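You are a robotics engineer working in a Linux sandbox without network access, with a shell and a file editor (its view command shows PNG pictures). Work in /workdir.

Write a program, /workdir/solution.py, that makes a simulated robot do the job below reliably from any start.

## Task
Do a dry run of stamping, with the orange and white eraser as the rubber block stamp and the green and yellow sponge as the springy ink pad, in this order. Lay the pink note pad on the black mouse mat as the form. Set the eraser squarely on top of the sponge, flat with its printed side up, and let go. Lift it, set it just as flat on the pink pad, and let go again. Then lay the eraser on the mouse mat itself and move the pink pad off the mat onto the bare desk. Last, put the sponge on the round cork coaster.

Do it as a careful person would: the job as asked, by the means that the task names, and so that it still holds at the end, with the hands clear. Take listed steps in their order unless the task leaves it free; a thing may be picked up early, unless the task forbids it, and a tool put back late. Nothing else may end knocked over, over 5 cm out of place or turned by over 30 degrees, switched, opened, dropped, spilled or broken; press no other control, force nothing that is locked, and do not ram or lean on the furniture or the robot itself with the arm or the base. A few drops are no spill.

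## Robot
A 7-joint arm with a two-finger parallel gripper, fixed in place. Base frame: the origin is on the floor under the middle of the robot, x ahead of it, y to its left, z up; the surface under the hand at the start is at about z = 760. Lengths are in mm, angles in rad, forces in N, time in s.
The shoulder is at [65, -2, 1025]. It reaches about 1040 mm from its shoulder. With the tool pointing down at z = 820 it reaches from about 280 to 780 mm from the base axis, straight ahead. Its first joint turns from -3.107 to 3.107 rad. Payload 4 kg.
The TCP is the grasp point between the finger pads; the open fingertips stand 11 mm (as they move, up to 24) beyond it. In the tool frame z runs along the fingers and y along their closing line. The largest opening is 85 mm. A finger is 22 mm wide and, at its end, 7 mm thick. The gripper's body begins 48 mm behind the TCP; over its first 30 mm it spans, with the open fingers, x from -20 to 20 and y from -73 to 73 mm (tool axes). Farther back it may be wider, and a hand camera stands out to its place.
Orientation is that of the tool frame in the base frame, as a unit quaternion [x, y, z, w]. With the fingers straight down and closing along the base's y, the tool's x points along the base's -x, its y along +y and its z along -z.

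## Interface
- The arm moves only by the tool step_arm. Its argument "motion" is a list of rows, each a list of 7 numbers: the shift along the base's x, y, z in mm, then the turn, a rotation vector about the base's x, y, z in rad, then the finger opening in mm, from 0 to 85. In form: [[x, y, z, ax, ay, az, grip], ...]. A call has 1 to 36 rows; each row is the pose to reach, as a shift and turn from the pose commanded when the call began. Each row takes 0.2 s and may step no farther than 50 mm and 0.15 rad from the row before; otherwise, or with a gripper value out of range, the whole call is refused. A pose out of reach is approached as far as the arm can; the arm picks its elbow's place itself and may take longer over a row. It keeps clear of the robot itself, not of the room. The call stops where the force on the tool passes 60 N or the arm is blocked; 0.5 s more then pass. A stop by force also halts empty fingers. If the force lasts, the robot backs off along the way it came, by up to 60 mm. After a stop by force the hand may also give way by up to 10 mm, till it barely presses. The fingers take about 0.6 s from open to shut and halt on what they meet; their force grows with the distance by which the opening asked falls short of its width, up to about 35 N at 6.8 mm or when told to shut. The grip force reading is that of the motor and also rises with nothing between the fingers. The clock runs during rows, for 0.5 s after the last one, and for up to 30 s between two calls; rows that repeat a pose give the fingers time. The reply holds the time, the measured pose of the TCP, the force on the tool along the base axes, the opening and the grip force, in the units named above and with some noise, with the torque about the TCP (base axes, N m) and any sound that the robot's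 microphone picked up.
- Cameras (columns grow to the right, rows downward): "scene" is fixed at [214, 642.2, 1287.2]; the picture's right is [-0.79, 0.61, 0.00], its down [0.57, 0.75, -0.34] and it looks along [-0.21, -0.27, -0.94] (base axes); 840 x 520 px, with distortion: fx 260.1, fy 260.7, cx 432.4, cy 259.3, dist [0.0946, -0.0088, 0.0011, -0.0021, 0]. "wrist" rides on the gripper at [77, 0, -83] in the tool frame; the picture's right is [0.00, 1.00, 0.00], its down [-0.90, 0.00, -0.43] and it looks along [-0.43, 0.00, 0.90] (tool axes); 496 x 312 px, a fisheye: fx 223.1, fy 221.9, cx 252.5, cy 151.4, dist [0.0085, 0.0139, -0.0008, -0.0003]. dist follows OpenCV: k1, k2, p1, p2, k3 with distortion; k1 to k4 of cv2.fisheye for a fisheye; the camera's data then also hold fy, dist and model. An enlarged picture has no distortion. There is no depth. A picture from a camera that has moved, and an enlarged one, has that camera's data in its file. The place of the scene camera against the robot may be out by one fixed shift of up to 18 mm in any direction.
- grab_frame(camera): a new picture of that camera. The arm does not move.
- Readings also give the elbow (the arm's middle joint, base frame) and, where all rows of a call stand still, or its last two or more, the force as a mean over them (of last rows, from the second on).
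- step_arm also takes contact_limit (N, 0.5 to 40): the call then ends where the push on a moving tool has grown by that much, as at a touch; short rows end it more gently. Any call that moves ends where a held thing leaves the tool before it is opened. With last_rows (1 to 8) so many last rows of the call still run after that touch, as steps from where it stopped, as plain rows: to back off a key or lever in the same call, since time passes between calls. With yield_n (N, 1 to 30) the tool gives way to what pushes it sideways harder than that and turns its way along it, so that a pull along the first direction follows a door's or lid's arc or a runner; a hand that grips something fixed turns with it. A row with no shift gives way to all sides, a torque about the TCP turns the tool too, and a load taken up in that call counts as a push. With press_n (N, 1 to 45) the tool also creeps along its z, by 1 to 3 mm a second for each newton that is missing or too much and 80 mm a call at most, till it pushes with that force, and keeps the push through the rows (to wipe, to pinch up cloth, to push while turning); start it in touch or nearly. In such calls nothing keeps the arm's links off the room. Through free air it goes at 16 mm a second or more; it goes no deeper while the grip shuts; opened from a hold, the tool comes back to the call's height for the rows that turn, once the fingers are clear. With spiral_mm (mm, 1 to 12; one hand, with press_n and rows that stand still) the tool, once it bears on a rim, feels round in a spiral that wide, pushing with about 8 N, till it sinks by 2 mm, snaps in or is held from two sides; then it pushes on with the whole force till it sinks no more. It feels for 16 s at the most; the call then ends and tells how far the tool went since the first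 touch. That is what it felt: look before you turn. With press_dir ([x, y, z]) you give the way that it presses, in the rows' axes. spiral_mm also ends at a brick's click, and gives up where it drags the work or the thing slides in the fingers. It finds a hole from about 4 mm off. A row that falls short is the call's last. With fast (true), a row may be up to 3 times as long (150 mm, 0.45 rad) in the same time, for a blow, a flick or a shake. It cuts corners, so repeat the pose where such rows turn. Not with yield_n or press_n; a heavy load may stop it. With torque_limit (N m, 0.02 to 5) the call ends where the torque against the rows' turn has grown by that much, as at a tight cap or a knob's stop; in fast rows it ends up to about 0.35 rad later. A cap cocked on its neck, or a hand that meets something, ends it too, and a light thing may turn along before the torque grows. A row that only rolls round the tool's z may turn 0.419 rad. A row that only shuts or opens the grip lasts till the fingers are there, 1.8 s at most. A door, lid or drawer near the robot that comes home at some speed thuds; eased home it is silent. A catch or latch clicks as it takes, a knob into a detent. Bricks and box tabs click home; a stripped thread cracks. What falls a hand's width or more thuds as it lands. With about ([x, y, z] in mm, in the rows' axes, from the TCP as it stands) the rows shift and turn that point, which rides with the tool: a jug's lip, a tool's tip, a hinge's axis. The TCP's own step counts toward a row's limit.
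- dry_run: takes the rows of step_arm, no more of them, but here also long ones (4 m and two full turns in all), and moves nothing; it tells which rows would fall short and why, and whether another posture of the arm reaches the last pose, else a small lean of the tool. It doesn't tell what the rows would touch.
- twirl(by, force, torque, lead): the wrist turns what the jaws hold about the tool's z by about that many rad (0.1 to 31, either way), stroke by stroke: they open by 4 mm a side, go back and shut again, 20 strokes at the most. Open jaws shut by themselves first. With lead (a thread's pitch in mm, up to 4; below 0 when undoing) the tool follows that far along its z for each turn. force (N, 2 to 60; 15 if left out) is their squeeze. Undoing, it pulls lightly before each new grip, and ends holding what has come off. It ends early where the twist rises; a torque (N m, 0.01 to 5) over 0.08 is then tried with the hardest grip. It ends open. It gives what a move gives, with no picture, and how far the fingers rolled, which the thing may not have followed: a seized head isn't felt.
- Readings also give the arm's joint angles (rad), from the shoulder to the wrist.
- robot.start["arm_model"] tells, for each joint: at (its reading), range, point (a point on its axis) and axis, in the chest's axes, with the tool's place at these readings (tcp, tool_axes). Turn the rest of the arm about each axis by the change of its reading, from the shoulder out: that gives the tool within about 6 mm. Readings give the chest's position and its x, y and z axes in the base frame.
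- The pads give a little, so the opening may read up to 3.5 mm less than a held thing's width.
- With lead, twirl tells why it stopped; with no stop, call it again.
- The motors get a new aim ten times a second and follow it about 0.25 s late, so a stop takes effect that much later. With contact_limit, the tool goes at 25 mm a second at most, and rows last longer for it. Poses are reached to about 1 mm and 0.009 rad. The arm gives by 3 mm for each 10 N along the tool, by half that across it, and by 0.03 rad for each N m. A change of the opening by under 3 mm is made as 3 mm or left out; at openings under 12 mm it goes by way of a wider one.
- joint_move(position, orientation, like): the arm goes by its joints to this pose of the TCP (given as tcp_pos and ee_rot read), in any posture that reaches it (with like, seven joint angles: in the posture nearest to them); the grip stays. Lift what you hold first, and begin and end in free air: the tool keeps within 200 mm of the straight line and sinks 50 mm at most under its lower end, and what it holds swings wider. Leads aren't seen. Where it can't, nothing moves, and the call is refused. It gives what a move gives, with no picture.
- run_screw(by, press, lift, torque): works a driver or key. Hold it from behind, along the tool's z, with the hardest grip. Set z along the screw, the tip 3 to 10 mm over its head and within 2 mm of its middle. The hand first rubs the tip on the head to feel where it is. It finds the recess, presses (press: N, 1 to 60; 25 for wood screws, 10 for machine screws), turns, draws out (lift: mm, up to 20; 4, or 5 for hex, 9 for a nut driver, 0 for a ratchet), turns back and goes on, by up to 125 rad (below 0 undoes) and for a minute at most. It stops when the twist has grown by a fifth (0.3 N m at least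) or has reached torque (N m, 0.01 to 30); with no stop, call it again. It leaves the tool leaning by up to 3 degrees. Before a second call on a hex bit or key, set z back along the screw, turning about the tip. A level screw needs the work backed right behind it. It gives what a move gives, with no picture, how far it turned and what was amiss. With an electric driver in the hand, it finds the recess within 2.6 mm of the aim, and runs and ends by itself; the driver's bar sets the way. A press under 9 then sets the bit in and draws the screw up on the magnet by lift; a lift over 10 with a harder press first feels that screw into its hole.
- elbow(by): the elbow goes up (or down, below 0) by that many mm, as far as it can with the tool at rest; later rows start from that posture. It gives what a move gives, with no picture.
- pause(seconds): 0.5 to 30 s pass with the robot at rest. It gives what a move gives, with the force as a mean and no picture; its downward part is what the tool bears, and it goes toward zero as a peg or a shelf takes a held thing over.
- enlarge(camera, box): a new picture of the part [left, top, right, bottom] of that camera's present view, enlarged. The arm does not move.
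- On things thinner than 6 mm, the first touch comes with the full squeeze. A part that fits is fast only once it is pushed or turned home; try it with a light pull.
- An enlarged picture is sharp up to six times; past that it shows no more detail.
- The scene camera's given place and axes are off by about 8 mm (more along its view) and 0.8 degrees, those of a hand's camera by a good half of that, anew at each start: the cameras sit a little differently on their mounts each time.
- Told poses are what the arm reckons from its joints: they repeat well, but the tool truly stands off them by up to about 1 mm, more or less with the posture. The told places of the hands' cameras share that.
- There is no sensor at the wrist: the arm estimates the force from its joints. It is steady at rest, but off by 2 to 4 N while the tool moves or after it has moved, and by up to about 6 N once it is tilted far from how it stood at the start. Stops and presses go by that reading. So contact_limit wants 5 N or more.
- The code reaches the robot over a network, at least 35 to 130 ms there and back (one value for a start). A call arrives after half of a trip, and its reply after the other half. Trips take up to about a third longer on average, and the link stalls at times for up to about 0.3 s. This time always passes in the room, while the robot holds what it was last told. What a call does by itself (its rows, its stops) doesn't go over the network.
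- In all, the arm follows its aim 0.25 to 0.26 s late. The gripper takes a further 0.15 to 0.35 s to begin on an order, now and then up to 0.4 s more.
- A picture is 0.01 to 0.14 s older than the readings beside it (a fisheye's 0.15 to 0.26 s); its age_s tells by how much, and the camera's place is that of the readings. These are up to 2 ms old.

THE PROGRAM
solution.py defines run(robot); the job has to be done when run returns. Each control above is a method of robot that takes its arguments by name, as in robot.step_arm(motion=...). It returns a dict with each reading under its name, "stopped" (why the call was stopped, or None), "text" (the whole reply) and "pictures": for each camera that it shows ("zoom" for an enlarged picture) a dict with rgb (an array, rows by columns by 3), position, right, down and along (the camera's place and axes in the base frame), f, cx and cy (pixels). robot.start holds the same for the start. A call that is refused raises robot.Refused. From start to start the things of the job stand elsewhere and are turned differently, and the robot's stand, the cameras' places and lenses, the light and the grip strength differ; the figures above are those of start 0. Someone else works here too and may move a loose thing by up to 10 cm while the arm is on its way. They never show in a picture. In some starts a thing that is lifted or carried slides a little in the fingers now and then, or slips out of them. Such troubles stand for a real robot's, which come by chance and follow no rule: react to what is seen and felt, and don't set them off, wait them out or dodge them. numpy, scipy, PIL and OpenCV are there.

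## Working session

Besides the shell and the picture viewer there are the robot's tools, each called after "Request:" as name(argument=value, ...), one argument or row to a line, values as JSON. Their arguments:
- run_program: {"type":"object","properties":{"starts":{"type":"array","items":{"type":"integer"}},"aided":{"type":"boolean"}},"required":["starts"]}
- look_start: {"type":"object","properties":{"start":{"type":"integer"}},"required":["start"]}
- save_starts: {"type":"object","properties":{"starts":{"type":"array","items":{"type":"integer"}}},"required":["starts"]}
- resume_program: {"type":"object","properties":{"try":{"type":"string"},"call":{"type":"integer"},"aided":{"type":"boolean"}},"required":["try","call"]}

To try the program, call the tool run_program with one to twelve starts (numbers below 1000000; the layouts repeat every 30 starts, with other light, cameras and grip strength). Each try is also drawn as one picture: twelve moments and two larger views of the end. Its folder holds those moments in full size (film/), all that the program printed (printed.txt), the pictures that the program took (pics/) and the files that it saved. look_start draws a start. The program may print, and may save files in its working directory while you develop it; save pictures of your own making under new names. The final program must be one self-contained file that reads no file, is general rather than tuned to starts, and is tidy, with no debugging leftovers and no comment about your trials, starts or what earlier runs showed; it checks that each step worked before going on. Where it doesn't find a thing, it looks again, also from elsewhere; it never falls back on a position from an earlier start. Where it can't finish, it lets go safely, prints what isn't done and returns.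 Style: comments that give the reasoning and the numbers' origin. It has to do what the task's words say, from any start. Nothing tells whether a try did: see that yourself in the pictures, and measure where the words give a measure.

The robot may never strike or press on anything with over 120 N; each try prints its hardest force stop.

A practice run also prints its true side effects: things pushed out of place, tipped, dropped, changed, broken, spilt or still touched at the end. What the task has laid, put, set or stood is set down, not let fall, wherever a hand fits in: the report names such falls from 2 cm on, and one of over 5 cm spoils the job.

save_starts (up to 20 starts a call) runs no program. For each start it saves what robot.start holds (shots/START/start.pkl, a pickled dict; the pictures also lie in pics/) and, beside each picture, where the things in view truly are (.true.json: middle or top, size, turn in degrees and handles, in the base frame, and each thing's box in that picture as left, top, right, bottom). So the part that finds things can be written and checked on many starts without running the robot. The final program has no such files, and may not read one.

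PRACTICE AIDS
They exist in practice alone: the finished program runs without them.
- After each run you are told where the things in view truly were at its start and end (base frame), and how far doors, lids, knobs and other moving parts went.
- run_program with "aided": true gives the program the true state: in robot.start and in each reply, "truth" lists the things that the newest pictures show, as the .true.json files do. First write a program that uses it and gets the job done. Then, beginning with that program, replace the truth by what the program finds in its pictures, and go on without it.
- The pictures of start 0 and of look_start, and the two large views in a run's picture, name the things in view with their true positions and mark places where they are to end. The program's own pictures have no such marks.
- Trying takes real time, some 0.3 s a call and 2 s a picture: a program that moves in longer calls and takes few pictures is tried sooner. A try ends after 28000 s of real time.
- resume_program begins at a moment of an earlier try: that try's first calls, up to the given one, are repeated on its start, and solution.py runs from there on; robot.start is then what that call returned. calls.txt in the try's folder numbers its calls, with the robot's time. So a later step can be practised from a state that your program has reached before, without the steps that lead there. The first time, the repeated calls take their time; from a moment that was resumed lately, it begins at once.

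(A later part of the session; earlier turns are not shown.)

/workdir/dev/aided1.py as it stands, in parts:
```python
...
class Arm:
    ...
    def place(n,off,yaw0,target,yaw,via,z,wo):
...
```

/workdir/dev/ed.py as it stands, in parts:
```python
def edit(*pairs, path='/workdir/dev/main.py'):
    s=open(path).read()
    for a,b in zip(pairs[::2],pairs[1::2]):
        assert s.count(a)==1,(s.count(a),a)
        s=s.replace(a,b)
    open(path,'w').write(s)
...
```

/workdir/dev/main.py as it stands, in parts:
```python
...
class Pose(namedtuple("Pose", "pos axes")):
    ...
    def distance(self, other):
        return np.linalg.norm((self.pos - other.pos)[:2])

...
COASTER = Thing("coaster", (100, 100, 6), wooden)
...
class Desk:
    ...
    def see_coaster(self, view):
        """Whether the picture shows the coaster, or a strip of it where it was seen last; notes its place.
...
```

```bash
cd /workdir; sed -n 720,1130p dev/main.py
```

```text
        for first in range(0, len(rows), 36):
            motion = [[*(row.pos - self.tool.pos).tolist(),
                       *Rotation.from_matrix(row.axes @ self.tool.axes.T).as_rotvec().tolist(), float(self.opening)]
                      for row in rows[first:first + 36]]
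            # 6 N is just clear of the force estimate's drift.
            reply = self.robot.step_arm(motion=motion, **({"contact_limit": 6} if feel else {}))
            self.read(reply)
            if reply["stopped"]:
                if feel:
                    return True
                raise Mishap(reply["stopped"])
        if np.linalg.norm(self.tool.pos - poses[-1].pos) > 8:
            raise Mishap("the arm fell short of its aim")
        return False

    def glide(self, tool):
        """Go to a pose through free air with an empty hand, wrist bent and elbow up."""
        if abs(self.swivel) > 0.6:
            self.read(self.robot.elbow(by=200))
        least = min(0.3, bend(self.tool)[0], bend(tool)[0])
        self.move(*[eased(row, least) for row in self.rows([tool], 200)[:-1]], tool)

    def fingers(self, opening):
        self.opening = opening
        self.read(self.robot.step_arm(motion=[[0, 0, 0, 0, 0, 0, float(opening)]]))

    def holds(self, grip):
        """Empty fingers stop at the opening asked and report under 1 N; the soft sponge gives 4 N or more."""
        return self.force > 2 and self.width < grip.width + 3

    def withdraw(self, distance):
        """Back out along the tool's axis, the one way in which the hand sweeps no new room."""
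        self.move(self.tool.shifted(-distance * self.tool.axes[:, 2]), speed=120)

    def look(self, box, mount):
        return View(self.robot.enlarge(camera="wrist", box=box)["pictures"]["zoom"], mount, self.gains)


def viewpoint(target, height, yaw, lean=LOOK_DOWN):
    """The tool pose from which the camera looks at a point from `height` above it."""
    axes = tool_axes(yaw, lean)
    camera = target + height * (UP - np.tan(lean - LOOK_DOWN) * spin(yaw)[:, 0])
    return Pose(camera - axes @ CAMERA, axes)


# -------------------------------------------------------------------------------------- the job

STEPS = [(PAD, MAT), (ERASER, SPONGE), (ERASER, PAD), (ERASER, MAT), (PAD, DESK), (SPONGE, COASTER)]
ATTEMPTS = 8
LEANS = (0, 0.25, LOOK_DOWN, 0.61, 0.75, 0.9)
TRAVEL = 95.0       # height of the TCP over the desk with an empty hand: the fingers clear the mouse
CLEARANCE = 14.0    # under a carried thing: room for it to slide and tilt, yet no fall to speak of
SHORT = 130.0       # from this far off, a carried thing does not yet hide its place


class Job:
    def __init__(self, robot):
        self.arm, self.refused = Arm(robot), robot.Refused
        self.mount, self.desk = np.zeros(6), None
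        self.grip = self.source = None      # while something is held: how, and where it came from

    # ---- looking

    def look(self, box=CLOSE):
        """Take a picture and enter it in the map; returns it with the things that it shows."""
        view = self.arm.look(box, self.mount)
        if not self.grip:
            self.desk.see_wood(view)
        return view, self.desk.see_things(view, self.grip and self.grip.thing)

    def travel(self, tool):
        """Go to a pose with an empty hand, first rising clear of all that lies on the desk."""
        low = self.desk.level + TRAVEL - self.arm.tool.pos[2]
        if low > 5:
            self.arm.withdraw(low / -self.arm.tool.axes[2, 2])
        self.arm.glide(tool)

    def station(self, x, depth=45.0):
        """Look straight down from over the front of the desk; the fingers then hide only the floor."""
        frame = self.desk.frame
        self.travel(eased(viewpoint(frame.apply(np.array([x, depth, 0])), 300, frame.yaw + QUARTER)))

    def look_over(self, pose, back=0.0):
        """Look at a place from 230 above, standing `back`, and farther if reach, monitor or computer ask it."""
        desk, heading = self.desk, azimuth(pose.pos)
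        for distance in np.arange(back, 400, 10):
            tool = eased(viewpoint(pose.pos - distance * spin(heading)[:, 0], 230, heading))
            cell = desk.cells(tool.pos)
            if (stretch(tool) < REACH - 20 and desk.depth[cell] < desk.SCREEN_DEPTH - 100
                    and desk.beyond_mat()[cell] < -70):
                break
        self.travel(tool)
        return self.look()

    def find(self, thing):
        """Look for a thing where it was last seen, then from stations along the desk."""
        def shown(view, seen):
            return self.desk.see_coaster(view) if thing is COASTER else thing in seen

        if thing in self.desk.poses and shown(*self.look_over(self.desk.poses[thing])):
            return
        self.desk.poses.pop(thing, None)
        mat = self.desk.frame.local(self.desk.poses[MAT].pos)[0]
        # Never past the middle of the mat, where the computer stands; each picture spans 600.
        offsets = (560, 280, 0) if thing is COASTER else (280, 560, 0)
        for depth, offset in grid([45, 140], offsets).reshape(-1, 2):
            self.station(mat - np.sign(mat) * offset, depth)
            if shown(*self.look(AHEAD)) and shown(*self.look_over(self.desk.poses[thing])):
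                return
        self.desk.poses.pop(thing, None)
        raise Mishap(f"the {thing.name} is not to be found")

    def sight_pad(self):
        """Find the note pad before anything is known, from a ring close round the robot, where the air is free."""
        def on_ring(heading, radius=340.0):
            # Farther round than 1.3 rad, the upper arm would meet the scene camera's mast.
            heading = np.clip(heading, -1.3, 1.3)
            return np.r_[SHOULDER[:2], DESK_LEVEL + 260] + radius * spin(heading)[:, 0]

        def sight(heading, box):
            self.arm.glide(Pose(on_ring(heading), tool_axes(heading, LOOK_DOWN)))
            view = self.arm.look(box, self.mount)
            near = [pose for pose in guesses(view, PAD, DESK_LEVEL) if np.linalg.norm(pose.pos - SHOULDER) < REACH]
            sighting = best_sighting(view, PAD, near, height_doubt=8)
            return sighting.pose if sighting and sighting.fit > 0.7 else None

        # Draw in before the camera swings round.
        start = self.arm.tool
        ahead = azimuth(start.pos)
        self.arm.move(Pose(on_ring(ahead, np.linalg.norm((start.pos - SHOULDER)[:2])), start.axes),
                      Pose(on_ring(ahead), start.axes))
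        for heading in sorted((-1.2, -0.6, 0.0, 0.45, 0.9, 1.3), key=lambda h: abs(h - ahead)):
            # Pink light in the computer can pass for the pad once, but not from two places.
            first = sight(heading, WIDE)
            second = first and sight(azimuth(first.pos), CLOSE)
            if second and second.distance(first) < 40:
                return second
        raise Mishap("the note pad is not to be found")

    def calibrate(self):
        """Measure the camera's mount and the desk's height on the note pad; returns the pad's pose.

        Turning the hand half round shows the mount's shift, and a change of height its tilt.
        """
        pad, views, sightings = self.sight_pad(), [], []
        heading = azimuth(pad.pos)

        def add_view(height, turn, lean):
            self.arm.glide(viewpoint(pad.pos, height, heading + turn, lean))
            view = self.arm.look(NARROW, self.mount)
            sighting = best_sighting(view, PAD, guesses(view, PAD, DESK_LEVEL), height_doubt=8)
            if not sighting:
                raise Mishap("the note pad is out of sight")
            views.append(view)
            sightings.append(sighting)
            return sighting.pose

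        pad = add_view(280, -QUARTER, LOOK_DOWN)
        add_view(200, QUARTER, LOOK_DOWN)
        add_view(220, 0, 0.2)
        pad = solve_mount(views, sightings)[1]
        # These pictures give the height to about 12 mm; a light touch on the pad gives it to half a mm.
        self.arm.opening = 20.0
        tip = PAD.height + fingertip(self.arm.opening)
        self.arm.move(Pose(pad.pos + (tip + 25) * UP, tool_axes(heading, 0)))
        touched = self.arm.move(self.arm.tool.shifted(-50 * UP), speed=10, feel=True)
        level = self.arm.tool.pos[2] - tip
        self.arm.withdraw(60)
        self.arm.opening = WIDEST
        add_view(200, 0, 0)
        mount, pad, error = solve_mount(views, sightings, level)
        if not touched or error > 1.0:      # 0.3 is usual
            raise Mishap("the note pad did not lie still while the camera was calibrated")
        self.mount = mount
        return Pose(np.r_[pad.pos[:2], level], pad.axes)

    def survey(self):
        """Calibrate, then find the desk's edge and the mat from over the pad."""
        pad = self.calibrate()
        self.arm.glide(eased(viewpoint(pad.pos, 320, azimuth(pad.pos))))
        view = self.arm.look(WIDE, self.mount)
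        self.desk = Desk(front_edge(view, pad))
        self.desk.note(PAD, pad)
        self.station(0)
        view = self.arm.look(WIDE, self.mount)
        mat = self.desk.find_mat(view)
        if mat is None:
            raise Mishap("the mouse mat is not to be found")
        self.desk.poses[MAT] = mat
        self.look(AHEAD)

    def survey_mat(self):
        """Measure the mat from over its front, and map afresh what lies on it."""
        desk = self.desk
        self.station(desk.frame.local(desk.poses[MAT].pos)[0])
        view = self.arm.look(AHEAD, self.mount)
        sighting = best_sighting(view, MAT, [desk.poses[MAT]], height_doubt=0)
        if not sighting:
            raise Mishap("the mouse mat is not where it seemed to be")
        desk.poses[MAT] = sighting.pose
        desk.see_wood(view)
        desk.see_things(view)
        desk.see_mat(view)

    # ---- planning

    def plan(self, thing, support, grips):
        """The grip and the place that leave the hand most room, at the place and, if not yet held, at the thing."""
        desk = self.desk
        heights = desk.heights(without=(thing,))
        swollen = [(cv2.dilate(heights, disc(2 * margin / desk.CELL)), weight)
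                   for margin, weight in ((2, 0.3), (6, 0.05), (12, 0.01))]

        def strain(grip, pose):
            tool, points = pose.then(grip.tool), pose.apply(grip.outline(grip.opening))
            if stretch(tool) > REACH or abs(facing(tool)) > 2.3 or bend(tool)[0] < 0.15:
                return np.inf
            cells, rise = desk.cells(points), points[:, 2] - desk.level
            crowding = sum(weight * np.maximum(map_[cells] - rise - 4, 0).sum() for map_, weight in swollen)
            overhead = np.minimum(desk.depth[cells] - desk.SCREEN_DEPTH, rise + CLEARANCE - desk.SCREEN_HEIGHT)
            crowding += 0.3 * np.maximum(overhead, 0).sum()
            return crowding + abs(facing(tool)) + max(stretch(tool) - 680, 0) / 5

        def keeps_wrist_bent(grip, place):
            on_the_way = [bend(pose.then(grip.tool)) for pose in turning(path, source, swing(grip, source, place))]
            return all(np.hypot(max(down, 0), aside) > 0.15 for down, aside in on_the_way)

        source, places = desk.poses[thing], desk.places(thing, support)
        path = desk.route(thing, thing.sole, source, places[0], 0)
        options = [(grip.cost + (0 if self.grip else strain(grip, source)), grip) for grip in grips]
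        options = [(cost + strain(grip, place) + abs(wrap(place.yaw - source.yaw)), grip, place)
                   for cost, grip in options if cost < np.inf for place in places]
        for cost, grip, place in sorted(options, key=lambda option: option[0]):
            if cost < 400 and keeps_wrist_bent(grip, place):        # only computer and monitor cost that much
                return grip, place
        raise Mishap(f"the hand cannot bring the {thing.name} to the {support.name}")

    # ---- handling

    def held_pose(self):
        pose = self.arm.tool.then(self.grip.tool.inverse())
        return Pose(pose.pos, spin(pose.yaw))

    def check_grip(self):
        if not self.arm.holds(self.grip):
            raise Mishap(f"the {self.grip.thing.name} is not in the fingers")

    def pick(self, grip):
        arm, thing = self.arm, grip.thing
        arm.opening = grip.opening
        above = (thing.height + CLEARANCE) * UP
        tool = self.desk.poses[thing].then(grip.tool)
        self.travel(tool.shifted(-(self.desk.level + TRAVEL + 15 - tool.pos[2]) / -tool.axes[2, 2] * tool.axes[:, 2]))
        # The last look is from just above the thing, since it may be moved at any time.
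        expected = self.desk.poses[thing]
        if arm.move(tool.shifted(above), speed=25, feel=True):
            raise Mishap(f"something is in the way above the {thing.name}")
        view, seen = self.look()
        source = self.desk.poses[thing]
        turn = wrap(source.yaw - expected.yaw, QUARTER if thing is PAD else np.pi)
        if (thing not in seen or source.distance(expected) > 12 or abs(turn) > 0.2
                or abs(source.pos[2] - expected.pos[2]) > 4):
            raise Mishap(f"the {thing.name} is no longer where it was")
        self.desk.poses[thing] = source = Pose(source.pos, spin(expected.yaw + turn))
        tool = source.then(grip.tool)
        arm.move(tool.shifted(above))
        if arm.move(tool, speed=15, feel=True) and arm.tool.pos[2] > tool.pos[2] + 3:
            raise Mishap(f"the fingers met something beside the {thing.name}")
        arm.fingers(grip.shut)
        self.grip, self.source = grip, source
        self.check_grip()
        arm.move(arm.tool.shifted(CLEARANCE * UP), speed=50)
        self.check_grip()
        # The squashed sponge has no straight edges to check.
        if thing is not SPONGE and not confirms(self.look()[0], thing, self.held_pose()):
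            raise Mishap(f"the {thing.name} does not sit in the fingers as it should")

    def carry(self, goal, short=0.0):
        """Carry the held thing just clear of the ground to over `goal`, or to `short` of it."""
        desk, grip, start = self.desk, self.grip, self.held_pose()
        turn, outline = swing(grip, start, goal), grip.outline(grip.width)
        poses = turning(desk.route(grip.thing, outline[outline[:, 2] < 25], start, goal, turn), start, turn)
        heights = cv2.dilate(np.minimum(desk.heights(without=(grip.thing,)), desk.ON_MAT), disc(10 / desk.CELL))
        needed = [(heights[desk.cells(pose.apply(outline))] - outline[:, 2]).max() for pose in poses]
        rise = ndimage.maximum_filter1d(needed, 3) + CLEARANCE      # a step early, since the arm rounds corners
        poses = [pose.shifted(up * UP).then(grip.tool) for pose, up in zip(poses, rise)
                 if pose.distance(goal) >= short]
        if poses:
            self.arm.move(*poses, speed=100)
        self.check_grip()

    def bring(self, support, place):
        """Carry the held thing to over its place, watching whether that has been moved."""
        desk, grip = self.desk, self.grip
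        if support in (MAT, DESK):
            self.carry(place)
            return place
        for short in (SHORT, 0, 0, 0):
            self.carry(place, short)
            before = desk.poses[support]
            view, seen = self.look()
            if support is COASTER:
                if short:
                    desk.see_coaster(view)
            elif support not in seen and not short:
                self.carry(place.shifted(-SHORT * spin(self.arm.tool.yaw)[:, 0]))
                if support not in self.look()[1]:
                    break
            desk.poses[grip.thing] = self.held_pose()
            place = self.plan(grip.thing, support, [grip])[1]
            if not short and desk.poses[support].distance(before) < 5:
                self.carry(place)
                return place
        raise Mishap(f"the {support.name} is no longer there")

    def set_down(self, place):
        """Lower the held thing till it touches, let go and back out."""
        arm, grip = self.arm, self.grip
        # The touch is felt late and faintly, so aim below. The sponge would just give, by 2.5 mm before
        # that is felt, and its spring would throw things about as the fingers open; so it is eased first.
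        soft = grip.thing is SPONGE or place.pos[2] > self.desk.level + SPONGE.height - 5
        tool = place.then(grip.tool)
        if arm.move(tool.shifted(-(0.5 if soft else 6) * UP), speed=10, feel=True) and soft:
            arm.move(arm.tool.shifted(2 * UP))
        if arm.tool.pos[2] > tool.pos[2] + CLEARANCE and place is not self.source:
            raise Mishap(f"something lies where the {grip.thing.name} is to go")
        arm.fingers(grip.opening)
        self.desk.poses[grip.thing], self.grip = place, None
        arm.withdraw(90)

    def free_hand(self):
        """After a mishap: put a thing that is still held back where it came from, and rise."""
        if self.grip and self.arm.holds(self.grip):
            try:
                self.carry(self.source)
                self.set_down(self.source)
            except Mishap:
                if self.arm.holds(self.grip):
                    self.arm.move(self.arm.tool.shifted(-60 * UP), speed=10, feel=True)
        if self.grip:
            self.desk.poses[self.grip.thing] = self.held_pose()
            self.arm.fingers(self.grip.opening)
            self.grip = None
        if self.desk and self.arm.tool.pos[2] < self.desk.level + TRAVEL - 5:
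            self.arm.withdraw(80)

    def shows(self, thing, support, view, seen):
        """Whether this picture shows a thing lying on its support as the task asks."""
        desk = self.desk
        support_seen = desk.see_coaster(view) if support is COASTER else support in seen + [MAT, DESK]
        return (thing in seen and support_seen and desk.rests_on(thing, support)
                and (thing is not ERASER or shows_print(view, desk.poses[thing])))

    def holds_good(self, thing, support):
        """Look a step's result over, if need be from two places, since glare comes and goes with the view."""
        return any(self.shows(thing, support, *self.look_over(self.desk.poses[thing], back)) for back in (0, 70))

    def transfer(self, thing, support, attempt):
        """Set a thing on a support and see that it lies there. After a mishap, first look for both."""
        desk = self.desk
        if support is MAT:
            self.survey_mat()
        for item in (support, thing):
            if item not in (MAT, DESK) and (attempt or item not in desk.poses):
                self.find(item)
        if support is PAD and not desk.rests_on(PAD, MAT):      # the form belongs on the mat
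            self.transfer(PAD, MAT, attempt)
        # What has failed twice is not tried the same way again.
        grips = [Grip(thing, quarters, lean) for quarters in range(4) for lean in LEANS[attempt // 2 % 3:]]
        grip, place = self.plan(thing, support, [grip for grip in grips if grip.width < WIDEST - 5])
        self.pick(grip)
        self.set_down(self.bring(support, place))
        if not (self.shows(thing, support, *self.look()) or self.holds_good(thing, support)):
            raise Mishap(f"the {thing.name} does not lie as it should on the {support.name}")

    def persist(self, action, first=0):
        """Call action(attempt) until it goes through without a mishap."""
        for attempt in range(first, ATTEMPTS):
            try:
                if attempt > first:
                    self.free_hand()
                return action(attempt)
            except (Mishap, self.refused) as mishap:
                print(f"Mishap: {mishap}")
        raise Mishap(f"gave up after {ATTEMPTS} attempts")


def run(robot):
    job, todo = Job(robot), list(STEPS)
    try:
        job.persist(lambda attempt: job.survey())
        for review in range(3):
            while todo:
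                job.persist(lambda attempt: job.transfer(*todo[0], attempt), first=review)
                todo.pop(0)
            # The last three steps have to hold at the end. Looking at them also leaves the hand high and clear.
            todo = [step for step in STEPS[:2:-1] if not job.holds_good(*step)][::-1]
            if not todo:
                break
    except (Mishap, robot.Refused) as mishap:
        print(f"Stopped: {mishap}")
        with suppress(Mishap, robot.Refused):
            job.free_hand()
    print("Not done: " + ", ".join(f"{a.name} onto {b.name}" for a, b in todo) if todo else "Done.")
```

```bash
cd /workdir; cat dev/ed.py; cat dev/build.py; python3 - <<'EOF'
import sys
sys.path.insert(0,'dev')
from ed import *
edit("""                if short:
                    desk.see_coaster(view)
""","""                # This slanting, partial view is good to 8 mm: enough to tell a move, not to better the place.
                if short and desk.see_coaster(view) and desk.poses[COASTER].distance(before) < 12:
                    desk.poses[COASTER] = before
""")
EOF
python3 dev/build.py final; diff dev/main.py solution.py && echo same; python3 -m pyflakes solution.py 2>&1 | head; awk 'length>120' solution.py | wc -l; grep -n "open(\|pickle\|truth\|savez\|imwrite" solution.py
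```

```text
def edit(*pairs, path='/workdir/dev/main.py'):
    s=open(path).read()
    for a,b in zip(pairs[::2],pairs[1::2]):
        assert s.count(a)==1,(s.count(a),a)
        s=s.replace(a,b)
    open(path,'w').write(s)
def between(a,b,new,path='/workdir/dev/main.py'):
    s=open(path).read(); assert s.count(a)==1,(s.count(a),a); i=s.index(a); j=s.index(b,i+1) if b else len(s)
    open(path,'w').write(s[:i]+new+s[j:])
import sys
src=open('/workdir/dev/main.py').read()
if len(sys.argv)<2 or sys.argv[1]!='final': src+=open('/workdir/dev/shim.py').read()+'\n'+'\n'.join(sys.argv[1:])+'\n'
compile(src,'solution.py','exec'); open('/workdir/solution.py','w').write(src)
same
python3.13: No module named pyflakes
0
```

```bash
cd /workdir; cp dev/main.py dev/main_017.py
```

```text
(no output)
```

Request:
run_program(
  starts=[100,101,102,103,104,105,106,107,108,109,110,111],
)

```text
start 100: the program ran to its end; ended at 234 s after 134 calls; force stops 0; side effects: none; picture: runs/017_start100/film.png
truly, at the start (base frame, mm): sticky notes middle [385.0, 386.0, 765.0], turned -45.0 degrees; mouse mat middle [646.0, 304.0, 761.0], turned -46.0 degrees; eraser middle [222.0, 529.0, 766.0], turned -57.0 degrees; sponge middle [735.0, 311.0, 779.0]; plywood desk top [636.0, 495.0, 760.0], turned -45.0 degrees; coaster middle [210.0, 834.0, 763.0], turned 49.0 degrees; computer mouse middle [568.0, 329.0, 783.0], turned -45.0 degrees; number pad enter key middle [475.0, 401.0, 786.0], slid to -0.0 (shut 0.0, open 4.0); left mouse button middle [577.0, 364.0, 789.0], slid to -0.0 (shut 0.0, open 1.0); number pad dot key middle [455.0, 408.0, 785.0], slid to -0.0 (shut 0.0, open 4.0); scroll wheel middle [589.0, 355.0, 786.0], turned to -0.0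 degrees (shut 0.0, open 360.0); right mouse button middle [600.0, 345.0, 789.0], slid to -0.0 (shut 0.0, open 1.0); number pad three key middle [468.0, 421.0, 786.0], slid to -0.0 (shut 0.0, open 4.0); number pad plus key middle [502.0, 428.0, 788.0], slid to -0.0 (shut 0.0, open 4.0); number pad zero key middle [435.0, 428.0, 785.0], slid to -0.0 (shut 0.0, open 4.0); number pad six key middle [482.0, 435.0, 787.0], slid to -0.0 (shut 0.0, open 4.0)
truly, at the end (base frame, mm): sticky notes middle [390.0, 384.0, 765.0], turned -45.0 degrees; mouse mat middle [646.0, 304.0, 761.0], turned -46.0 degrees; eraser middle [656.0, 287.0, 769.0], turned -44.0 degrees; sponge middle [215.0, 838.0, 782.0]; plywood desk top [636.0, 495.0, 760.0], turned -45.0 degrees; coaster middle [210.0, 834.0, 763.0], turned 49.0 degrees; right mouse button middle [600.0, 345.0, 789.0], slid to -0.0 (shut 0.0, open 1.0); scroll wheel middle [589.0, 355.0, 786.0], turned to -0.0 degrees (shut 0.0, open 360.0); computer mouse middle [568.0, 329.0, 783.0], turned -45.0 degrees; left mouse button middle [577.0, 364.0, 789.0], slid to -0.0 (shut 0.0, open 1.0); number pad plus key middle [502.0, 428.0, 788.0], slid to -0.0 (shut 0.0, open 4.0); number pad enter key middle [475.0, 401.0, 786.0], slid to -0.0 (shut 0.0, open 4.0); number pad minus key middle [522.0, 449.0, 790.0], slid to -0.0 (shut 0.0, open 4.0); lock key middle [539.0, 466.0, 791.0], slid to -0.0 (shut 0.0, open 4.0); number pad six key middle [482.0, 435.0, 787.0], slid to -0.0 (shut 0.0, open 4.0); number pad three key middle [468.0, 421.0, 786.0], slid to -0.0 (shut 0.0, open 4.0)
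truly, parts that move: number pad enter key slides from 0 (shut) to 4 (open) mm: -0 at the start, -0 to -0 on the way, -0 at the end; left mouse button slides from 0 (shut) to 1 (open) mm: -0 at the start, -0 to -0 on the way, -0 at the end; number pad dot key slides from 0 (shut) to 4 (open) mm: -0 at the start, -0 to -0 on the way, -0 at the end; scroll wheel turns from 0 (shut) to 360 (open) degrees: -0 at the start, -0 to -0 on the way, -0 at the end; right mouse button slides from 0 (shut) to 1 (open) mm: -0 at the start, -0 to -0 on the way, -0 at the end; number pad three key slides from 0 (shut) to 4 (open) mm: -0 at the start, -0 to -0 on the way, -0 at the end; number pad plus key slides from 0 (shut) to 4 (open) mm: -0 at the start, -0 to -0 on the way, -0 at the end; number pad zero key slides from 0 (shut) to 4 (open) mm: -0 at the start, -0 to -0 on the way, -0 at the end
Mishap: the eraser is no longer where it was
Done.

start 101: the program ran to its end; ended at 226 s after 127 calls; force stops 0; side effects: none; picture: runs/017_start101/film.png
truly, at the start (base frame, mm): sticky notes middle [287.0, 393.0, 765.0], turned -42.0 degrees; mouse mat middle [575.0, 304.0, 761.0], turned -46.0 degrees; eraser middle [184.0, 511.0, 766.0], turned -54.0 degrees; sponge middle [665.0, 311.0, 779.0]; plywood desk top [565.0, 495.0, 760.0], turned -45.0 degrees; coaster middle [97.0, 808.0, 763.0], turned 158.0 degrees; alt key middle [141.0, 646.0, 785.0], slid to -0.0 (shut 0.0, open 4.0); sys key middle [124.0, 663.0, 785.0], slid to -0.0 (shut 0.0, open 4.0); space key middle [192.0, 596.0, 785.0], slid to -0.0 (shut 0.0, open 4.0); ctrl key middle [107.0, 679.0, 785.0], slid to -0.0 (shut 0.0, open 4.0); c key middle [177.0, 638.0, 786.0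], slid to -0.0 (shut 0.0, open 4.0); x key middle [163.0, 651.0, 786.0], slid to -0.0 (shut 0.0, open 4.0); v key middle [190.0, 625.0, 786.0], slid to -0.0 (shut 0.0, open 4.0); z key middle [149.0, 665.0, 786.0], slid to -0.0 (shut 0.0, open 4.0); b key middle [204.0, 611.0, 786.0], slid to -0.0 (shut 0.0, open 4.0); shift key middle [127.0, 686.0, 786.0], slid to -0.0 (shut 0.0, open 4.0)
truly, at the end (base frame, mm): sticky notes middle [319.0, 384.0, 765.0], turned -45.0 degrees; mouse mat middle [576.0, 304.0, 761.0], turned -46.0 degrees; eraser middle [597.0, 275.0, 769.0], turned -45.0 degrees; sponge middle [103.0, 809.0, 782.0]; plywood desk top [565.0, 495.0, 760.0], turned -45.0 degrees; coaster middle [97.0, 808.0, 763.0], turned 158.0 degrees; right mouse button middle [529.0, 345.0, 789.0], slid to -0.0 (shut 0.0, open 1.0); scroll wheel middle [518.0, 355.0, 786.0], turned to -0.0 degrees (shut 0.0, open 360.0); computer mouse middle [498.0, 329.0, 783.0], turned -45.0 degrees; left mouse button middle [507.0, 364.0, 789.0], slid to -0.0 (shut 0.0, open 1.0); forward thumb button middle [481.0, 359.0, 784.0], slid to -0.0 (shut 0.0, open 1.0); number pad plus key middle [431.0, 428.0, 788.0], slid to -0.0 (shut 0.0, open 4.0); number pad enter key middle [405.0, 401.0, 786.0], slid to -0.0 (shut 0.0, open 4.0); number pad minus key middle [451.0, 449.0, 790.0], slid to -0.0 (shut 0.0, open 4.0); lock key middle [468.0, 466.0, 791.0], slid to -0.0 (shut 0.0, open 4.0); number pad six key middle [411.0, 435.0, 787.0], slid to -0.0 (shut 0.0, open 4.0)
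truly, parts that move: alt key slides from 0 (shut) to 4 (open) mm: -0 at the start, -0 to -0 on the way, -0 at the end; sys key slides from 0 (shut) to 4 (open) mm: -0 at the start, -0 to -0 on the way, -0 at the end; space key slides from 0 (shut) to 4 (open) mm: -0 at the start, -0 to -0 on the way, -0 at the end; ctrl key slides from 0 (shut) to 4 (open) mm: -0 at the start, -0 to -0 on the way, -0 at the end; c key slides from 0 (shut) to 4 (open) mm: -0 at the start, -0 to -0 on the way, -0 at the end; x key slides from 0 (shut) to 4 (open) mm: -0 at the start, -0 to -0 on the way, -0 at the end; v key slides from 0 (shut) to 4 (open) mm: -0 at the start, -0 to -0 on the way, -0 at the end; z key slides from 0 (shut) to 4 (open) mm: -0 at the start, -0 to -0 on the way, -0 at the end
Done.

start 102: the program ran to its end; ended at 222 s after 127 calls; force stops 0; side effects: none; picture: runs/017_start102/film.png
truly, at the start (base frame, mm): sticky notes middle [279.0, 350.0, 765.0], turned -45.0 degrees; mouse mat middle [540.0, 268.0, 761.0], turned -46.0 degrees; eraser middle [71.0, 547.0, 766.0], turned 107.0 degrees; sponge middle [629.0, 276.0, 779.0]; plywood desk top [530.0, 460.0, 760.0], turned -45.0 degrees; coaster middle [24.0, 711.0, 763.0], turned -45.0 degrees; number pad zero key middle [329.0, 392.0, 785.0], slid to -0.0 (shut 0.0, open 4.0); number pad dot key middle [349.0, 372.0, 785.0], slid to -0.0 (shut 0.0, open 4.0); right key middle [305.0, 416.0, 785.0], slid to -0.0 (shut 0.0, open 4.0); number pad one key middle [335.0, 412.0, 786.0], slid to -0.0 (shut 0.0, open 4.0); number pad two key middle [349.0, 399.0, 786.0], slid to -0.0 (shut 0.0, open 4.0); down key middle [291.0, 429.0, 785.0], slid to -0.0 (shut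 0.0, open 4.0); number pad three key middle [362.0, 386.0, 786.0], slid to -0.0 (shut 0.0, open 4.0); number pad enter key middle [369.0, 366.0, 786.0], slid to -0.0 (shut 0.0, open 4.0); number pad four key middle [349.0, 426.0, 787.0], slid to -0.0 (shut 0.0, open 4.0); up key middle [305.0, 442.0, 786.0], slid to -0.0 (shut 0.0, open 4.0)
truly, at the end (base frame, mm): sticky notes middle [284.0, 348.0, 765.0], turned -44.0 degrees; mouse mat middle [540.0, 268.0, 761.0], turned -46.0 degrees; eraser middle [565.0, 235.0, 769.0], turned 135.0 degrees; sponge middle [22.0, 713.0, 782.0]; plywood desk top [530.0, 460.0, 760.0], turned -45.0 degrees; coaster middle [24.0, 711.0, 763.0], turned -45.0 degrees; right mouse button middle [494.0, 309.0, 789.0], slid to -0.0 (shut 0.0, open 1.0); scroll wheel middle [483.0, 319.0, 786.0], turned to -0.0 degrees (shut 0.0, open 360.0); computer mouse middle [462.0, 294.0, 783.0], turned -45.0 degrees; left mouse button middle [471.0, 329.0, 789.0], slid to -0.0 (shut 0.0, open 1.0); forward thumb button middle [446.0, 323.0, 784.0], slid to -0.0 (shut 0.0, open 1.0); number pad plus key middle [396.0, 393.0, 788.0], slid to -0.0 (shut 0.0, open 4.0); number pad enter key middle [369.0, 366.0, 786.0], slid to -0.0 (shut 0.0, open 4.0); number pad minus key middle [416.0, 413.0, 790.0], slid to -0.0 (shut 0.0, open 4.0); lock key middle [433.0, 430.0, 791.0], slid to -0.0 (shut 0.0, open 4.0); computer glass door middle [764.0, 225.0, 996.0], turned to 0.0 degrees (shut 0.0, open 48.0)
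truly, parts that move: number pad zero key slides from 0 (shut) to 4 (open) mm: -0 at the start, -0 to -0 on the way, -0 at the end; number pad dot key slides from 0 (shut) to 4 (open) mm: -0 at the start, -0 to -0 on the way, -0 at the end; right key slides from 0 (shut) to 4 (open) mm: -0 at the start, -0 to -0 on the way, -0 at the end; number pad one key slides from 0 (shut) to 4 (open) mm: -0 at the start, -0 to -0 on the way, -0 at the end; number pad two key slides from 0 (shut) to 4 (open) mm: -0 at the start, -0 to -0 on the way, -0 at the end; down key slides from 0 (shut) to 4 (open) mm: -0 at the start, -0 to -0 on the way, -0 at the end; number pad three key slides from 0 (shut) to 4 (open) mm: -0 at the start, -0 to -0 on the way, -0 at the end; number pad enter key slides from 0 (shut) to 4 (open) mm: -0 at the start, -0 to -0 on the way, -0 at the end
Done.

start 103: the program ran to its end; ended at 225 s after 128 calls; force stops 0; side effects: none; picture: runs/017_start103/film.png
truly, at the start (base frame, mm): sticky notes middle [350.0, 350.0, 765.0], turned -45.0 degrees; mouse mat middle [611.0, 268.0, 761.0], turned -46.0 degrees; eraser middle [189.0, 487.0, 766.0], turned 158.0 degrees; sponge middle [700.0, 276.0, 779.0]; plywood desk top [601.0, 460.0, 760.0], turned -45.0 degrees; coaster middle [242.0, 856.0, 763.0], turned -35.0 degrees; second ctrl key middle [330.0, 461.0, 785.0], slid to -0.0 (shut 0.0, open 4.0); left key middle [348.0, 442.0, 785.0], slid to -0.0 (shut 0.0, open 4.0); menu key middle [313.0, 477.0, 785.0], slid to -0.0 (shut 0.0, open 4.0); down key middle [362.0, 429.0, 785.0], slid to -0.0 (shut 0.0, open 4.0); right key middle [376.0, 416.0, 785.0], slid to -0.0 (shut 0.0, open 4.0); fn key middle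 [296.0, 494.0, 785.0], slid to -0.0 (shut 0.0, open 4.0); second shift key middle [333.0, 484.0, 786.0], slid to -0.0 (shut 0.0, open 4.0); up key middle [375.0, 442.0, 786.0], slid to -0.0 (shut 0.0, open 4.0); second alt key middle [279.0, 511.0, 785.0], slid to -0.0 (shut 0.0, open 4.0); number pad zero key middle [399.0, 392.0, 785.0], slid to -0.0 (shut 0.0, open 4.0)
truly, at the end (base frame, mm): sticky notes middle [352.0, 349.0, 765.0], turned -45.0 degrees; mouse mat middle [611.0, 268.0, 761.0], turned -46.0 degrees; eraser middle [632.0, 238.0, 769.0], turned 136.0 degrees; sponge middle [241.0, 861.0, 782.0]; plywood desk top [601.0, 460.0, 760.0], turned -45.0 degrees; coaster middle [242.0, 856.0, 763.0], turned -35.0 degrees; right mouse button middle [565.0, 309.0, 789.0], slid to -0.0 (shut 0.0, open 1.0); scroll wheel middle [553.0, 319.0, 786.0], turned to -0.0 degrees (shut 0.0, open 360.0); computer mouse middle [533.0, 294.0, 783.0], turned -45.0 degrees; left mouse button middle [542.0, 329.0, 789.0], slid to -0.0 (shut 0.0, open 1.0); forward thumb button middle [517.0, 323.0, 784.0], slid to -0.0 (shut 0.0, open 1.0); number pad plus key middle [467.0, 393.0, 788.0], slid to -0.0 (shut 0.0, open 4.0); number pad enter key middle [440.0, 366.0, 786.0], slid to -0.0 (shut 0.0, open 4.0); number pad minus key middle [487.0, 413.0, 790.0], slid to -0.0 (shut 0.0, open 4.0); lock key middle [504.0, 430.0, 791.0], slid to -0.0 (shut 0.0, open 4.0); monitor power button middle [706.0, 447.0, 945.0], slid to -0.0 (shut 0.0, open 2.0)
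truly, parts that move: second ctrl key slides from 0 (shut) to 4 (open) mm: -0 at the start, -0 to -0 on the way, -0 at the end; left key slides from 0 (shut) to 4 (open) mm: -0 at the start, -0 to -0 on the way, -0 at the end; menu key slides from 0 (shut) to 4 (open) mm: -0 at the start, -0 to -0 on the way, -0 at the end; down key slides from 0 (shut) to 4 (open) mm: -0 at the start, -0 to -0 on the way, -0 at the end; right key slides from 0 (shut) to 4 (open) mm: -0 at the start, -0 to -0 on the way, -0 at the end; fn key slides from 0 (shut) to 4 (open) mm: -0 at the start, -0 to -0 on the way, -0 at the end; second shift key slides from 0 (shut) to 4 (open) mm: -0 at the start, -0 to -0 on the way, -0 at the end; up key slides from 0 (shut) to 4 (open) mm: -0 at the start, -0 to -0 on the way, -0 at the end
Done.

start 104: the program ran to its end; ended at 237 s after 142 calls; force stops 0; side effects: none; picture: runs/017_start104/film.png
truly, at the start (base frame, mm): sticky notes middle [279.0, 350.0, 765.0], turned -45.0 degrees; mouse mat middle [540.0, 268.0, 761.0], turned -46.0 degrees; eraser middle [196.0, 392.0, 766.0], turned -32.0 degrees; sponge middle [629.0, 276.0, 779.0]; plywood desk top [530.0, 460.0, 760.0], turned -45.0 degrees; coaster middle [-12.0, 700.0, 763.0], turned -71.0 degrees; right key middle [305.0, 416.0, 785.0], slid to -0.0 (shut 0.0, open 4.0); down key middle [291.0, 429.0, 785.0], slid to -0.0 (shut 0.0, open 4.0); left key middle [278.0, 442.0, 785.0], slid to -0.0 (shut 0.0, open 4.0); number pad zero key middle [329.0, 392.0, 785.0], slid to -0.0 (shut 0.0, open 4.0); up key middle [305.0, 442.0, 786.0], slid to -0.0 (shut 0.0, open 4.0); number pad one key middle [335.0, 412.0, 786.0], slid to -0.0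 (shut 0.0, open 4.0); second ctrl key middle [259.0, 461.0, 785.0], slid to -0.0 (shut 0.0, open 4.0); number pad two key middle [349.0, 399.0, 786.0], slid to -0.0 (shut 0.0, open 4.0); number pad dot key middle [349.0, 372.0, 785.0], slid to -0.0 (shut 0.0, open 4.0); number pad four key middle [349.0, 426.0, 787.0], slid to -0.0 (shut 0.0, open 4.0)
truly, at the end (base frame, mm): sticky notes middle [285.0, 348.0, 765.0], turned -45.0 degrees; mouse mat middle [540.0, 268.0, 761.0], turned -46.0 degrees; eraser middle [563.0, 233.0, 769.0], turned 134.0 degrees; sponge middle [-11.0, 700.0, 782.0]; plywood desk top [530.0, 460.0, 760.0], turned -45.0 degrees; coaster middle [-12.0, 700.0, 763.0], turned -71.0 degrees; right mouse button middle [494.0, 309.0, 789.0], slid to -0.0 (shut 0.0, open 1.0); computer mouse middle [462.0, 294.0, 783.0], turned -45.0 degrees; scroll wheel middle [483.0, 319.0, 786.0], turned to -0.0 degrees (shut 0.0, open 360.0); left mouse button middle [471.0, 329.0, 789.0], slid to -0.0 (shut 0.0, open 1.0); forward thumb button middle [446.0, 323.0, 784.0], slid to -0.0 (shut 0.0, open 1.0); number pad enter key middle [369.0, 366.0, 786.0], slid to -0.0 (shut 0.0, open 4.0); number pad plus key middle [396.0, 393.0, 788.0], slid to -0.0 (shut 0.0, open 4.0); number pad minus key middle [416.0, 413.0, 790.0], slid to -0.0 (shut 0.0, open 4.0); lock key middle [433.0, 430.0, 791.0], slid to -0.0 (shut 0.0, open 4.0); number pad three key middle [362.0, 386.0, 786.0], slid to -0.0 (shut 0.0, open 4.0)
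truly, parts that move: right key slides from 0 (shut) to 4 (open) mm: -0 at the start, -0 to -0 on the way, -0 at the end; down key slides from 0 (shut) to 4 (open) mm: -0 at the start, -0 to -0 on the way, -0 at the end; left key slides from 0 (shut) to 4 (open) mm: -0 at the start, -0 to -0 on the way, -0 at the end; number pad zero key slides from 0 (shut) to 4 (open) mm: -0 at the start, -0 to -0 on the way, -0 at the end; up key slides from 0 (shut) to 4 (open) mm: -0 at the start, -0 to -0 on the way, -0 at the end; number pad one key slides from 0 (shut) to 4 (open) mm: -0 at the start, -0 to -0 on the way, -0 at the end; second ctrl key slides from 0 (shut) to 4 (open) mm: -0 at the start, -0 to -0 on the way, -0 at the end; number pad two key slides from 0 (shut) to 4 (open) mm: -0 at the start, -0 to -0 on the way, -0 at the end
Mishap: stopped in row 5: the held thing left the tool; the commanded pose is now the measured one
Done.

start 105: the program ran to its end; ended at 264 s after 160 calls; force stops 0; side effects: none; picture: runs/017_start105/film.png
truly, at the start (base frame, mm): sticky notes middle [350.0, 350.0, 765.0], turned -45.0 degrees; mouse mat middle [611.0, 268.0, 761.0], turned -46.0 degrees; eraser middle [199.0, 491.0, 766.0], turned -117.0 degrees; sponge middle [700.0, 276.0, 779.0]; plywood desk top [601.0, 460.0, 760.0], turned -45.0 degrees; coaster middle [95.0, 711.0, 763.0], turned -45.0 degrees; space key middle [228.0, 561.0, 785.0], slid to -0.0 (shut 0.0, open 4.0); second alt key middle [279.0, 511.0, 785.0], slid to -0.0 (shut 0.0, open 4.0); fn key middle [296.0, 494.0, 785.0], slid to -0.0 (shut 0.0, open 4.0); alt key middle [177.0, 611.0, 785.0], slid to -0.0 (shut 0.0, open 4.0); n key middle [253.0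, 563.0, 786.0], slid to -0.0 (shut 0.0, open 4.0); m key middle [266.0, 549.0, 786.0], slid to -0.0 (shut 0.0, open 4.0); menu key middle [313.0, 477.0, 785.0], slid to -0.0 (shut 0.0, open 4.0); b key middle [239.0, 576.0, 786.0], slid to -0.0 (shut 0.0, open 4.0); comma key middle [280.0, 536.0, 786.0], slid to -0.0 (shut 0.0, open 4.0); v key middle [226.0, 589.0, 786.0], slid to -0.0 (shut 0.0, open 4.0)
truly, at the end (base frame, mm): sticky notes middle [225.0, 479.0, 765.0], turned -45.0 degrees; mouse mat middle [611.0, 268.0, 761.0], turned -46.0 degrees; eraser middle [635.0, 237.0, 769.0], turned 135.0 degrees; sponge middle [94.0, 714.0, 782.0]; plywood desk top [601.0, 460.0, 760.0], turned -45.0 degrees; coaster middle [95.0, 710.0, 763.0], turned -45.0 degrees; right mouse button middle [565.0, 309.0, 789.0], slid to -0.0 (shut 0.0, open 1.0); scroll wheel middle [553.0, 319.0, 786.0], turned to -0.0 degrees (shut 0.0, open 360.0); computer mouse middle [533.0, 294.0, 783.0], turned -45.0 degrees; left mouse button middle [542.0, 329.0, 789.0], slid to -0.0 (shut 0.0, open 1.0); forward thumb button middle [517.0, 323.0, 784.0], slid to -0.0 (shut 0.0, open 1.0); number pad plus key middle [467.0, 393.0, 788.0], slid to -0.0 (shut 0.0, open 4.0); number pad enter key middle [440.0, 366.0, 786.0], slid to -0.0 (shut 0.0, open 4.0); number pad minus key middle [487.0, 413.0, 790.0], slid to -0.0 (shut 0.0, open 4.0); lock key middle [504.0, 430.0, 791.0], slid to -0.0 (shut 0.0, open 4.0); monitor power button middle [706.0, 447.0, 945.0], slid to -0.0 (shut 0.0, open 2.0)
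truly, parts that move: space key slides from 0 (shut) to 4 (open) mm: -0 at the start, -0 to -0 on the way, -0 at the end; second alt key slides from 0 (shut) to 4 (open) mm: -0 at the start, -0 to -0 on the way, -0 at the end; fn key slides from 0 (shut) to 4 (open) mm: -0 at the start, -0 to -0 on the way, -0 at the end; alt key slides from 0 (shut) to 4 (open) mm: -0 at the start, -0 to -0 on the way, -0 at the end; n key slides from 0 (shut) to 4 (open) mm: -0 at the start, -0 to -0 on the way, -0 at the end; m key slides from 0 (shut) to 4 (open) mm: -0 at the start, -0 to -0 on the way, -0 at the end; menu key slides from 0 (shut) to 4 (open) mm: -0 at the start, -0 to -0 on the way, -0 at the end; b key slides from 0 (shut) to 4 (open) mm: -0 at the start, -0 to -0 on the way, -0 at the end
Mishap: stopped in row 7: the held thing left the tool; the commanded pose is now the measured one
Mishap: stopped in row 6: the held thing left the tool; the commanded pose is now the measured one
Done.

start 106: the program ran to its end; ended at 227 s after 126 calls; force stops 0; side effects: none; picture: runs/017_start106/film.png
truly, at the start (base frame, mm): sticky notes middle [315.0, 385.0, 765.0], turned -45.0 degrees; mouse mat middle [575.0, 304.0, 761.0], turned -46.0 degrees; eraser middle [201.0, 474.0, 766.0], turned -21.0 degrees; sponge middle [665.0, 311.0, 779.0]; plywood desk top [565.0, 495.0, 760.0], turned -45.0 degrees; coaster middle [60.0, 746.0, 763.0], turned -45.0 degrees; space key middle [192.0, 596.0, 785.0], slid to -0.0 (shut 0.0, open 4.0); second alt key middle [243.0, 546.0, 785.0], slid to -0.0 (shut 0.0, open 4.0); fn key middle [260.0, 529.0, 785.0], slid to -0.0 (shut 0.0, open 4.0); m key middle [231.0, 585.0, 786.0],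 slid to -0.0 (shut 0.0, open 4.0); n key middle [217.0, 598.0, 786.0], slid to -0.0 (shut 0.0, open 4.0); comma key middle [245.0, 571.0, 786.0], slid to -0.0 (shut 0.0, open 4.0); menu key middle [277.0, 513.0, 785.0], slid to -0.0 (shut 0.0, open 4.0); b key middle [204.0, 611.0, 786.0], slid to -0.0 (shut 0.0, open 4.0); dot key middle [258.0, 558.0, 786.0], slid to -0.0 (shut 0.0, open 4.0); v key middle [190.0, 625.0, 786.0], slid to -0.0 (shut 0.0, open 4.0)
truly, at the end (base frame, mm): sticky notes middle [319.0, 384.0, 765.0], turned -45.0 degrees; mouse mat middle [576.0, 304.0, 761.0], turned -46.0 degrees; eraser middle [598.0, 277.0, 769.0], turned -45.0 degrees; sponge middle [57.0, 748.0, 782.0]; plywood desk top [565.0, 495.0, 760.0], turned -45.0 degrees; coaster middle [60.0, 746.0, 763.0], turned -45.0 degrees; right mouse button middle [529.0, 345.0, 789.0], slid to -0.0 (shut 0.0, open 1.0); scroll wheel middle [518.0, 355.0, 786.0], turned to -0.0 degrees (shut 0.0, open 360.0); computer mouse middle [498.0, 329.0, 783.0], turned -45.0 degrees; left mouse button middle [507.0, 364.0, 789.0], slid to -0.0 (shut 0.0, open 1.0); forward thumb button middle [481.0, 359.0, 784.0], slid to -0.0 (shut 0.0, open 1.0); number pad plus key middle [431.0, 428.0, 788.0], slid to -0.0 (shut 0.0, open 4.0); number pad enter key middle [405.0, 401.0, 786.0], slid to -0.0 (shut 0.0, open 4.0); number pad minus key middle [451.0, 449.0, 790.0], slid to -0.0 (shut 0.0, open 4.0); lock key middle [468.0, 466.0, 791.0], slid to -0.0 (shut 0.0, open 4.0); monitor power button middle [671.0, 482.0, 945.0], slid to -0.0 (shut 0.0, open 2.0)
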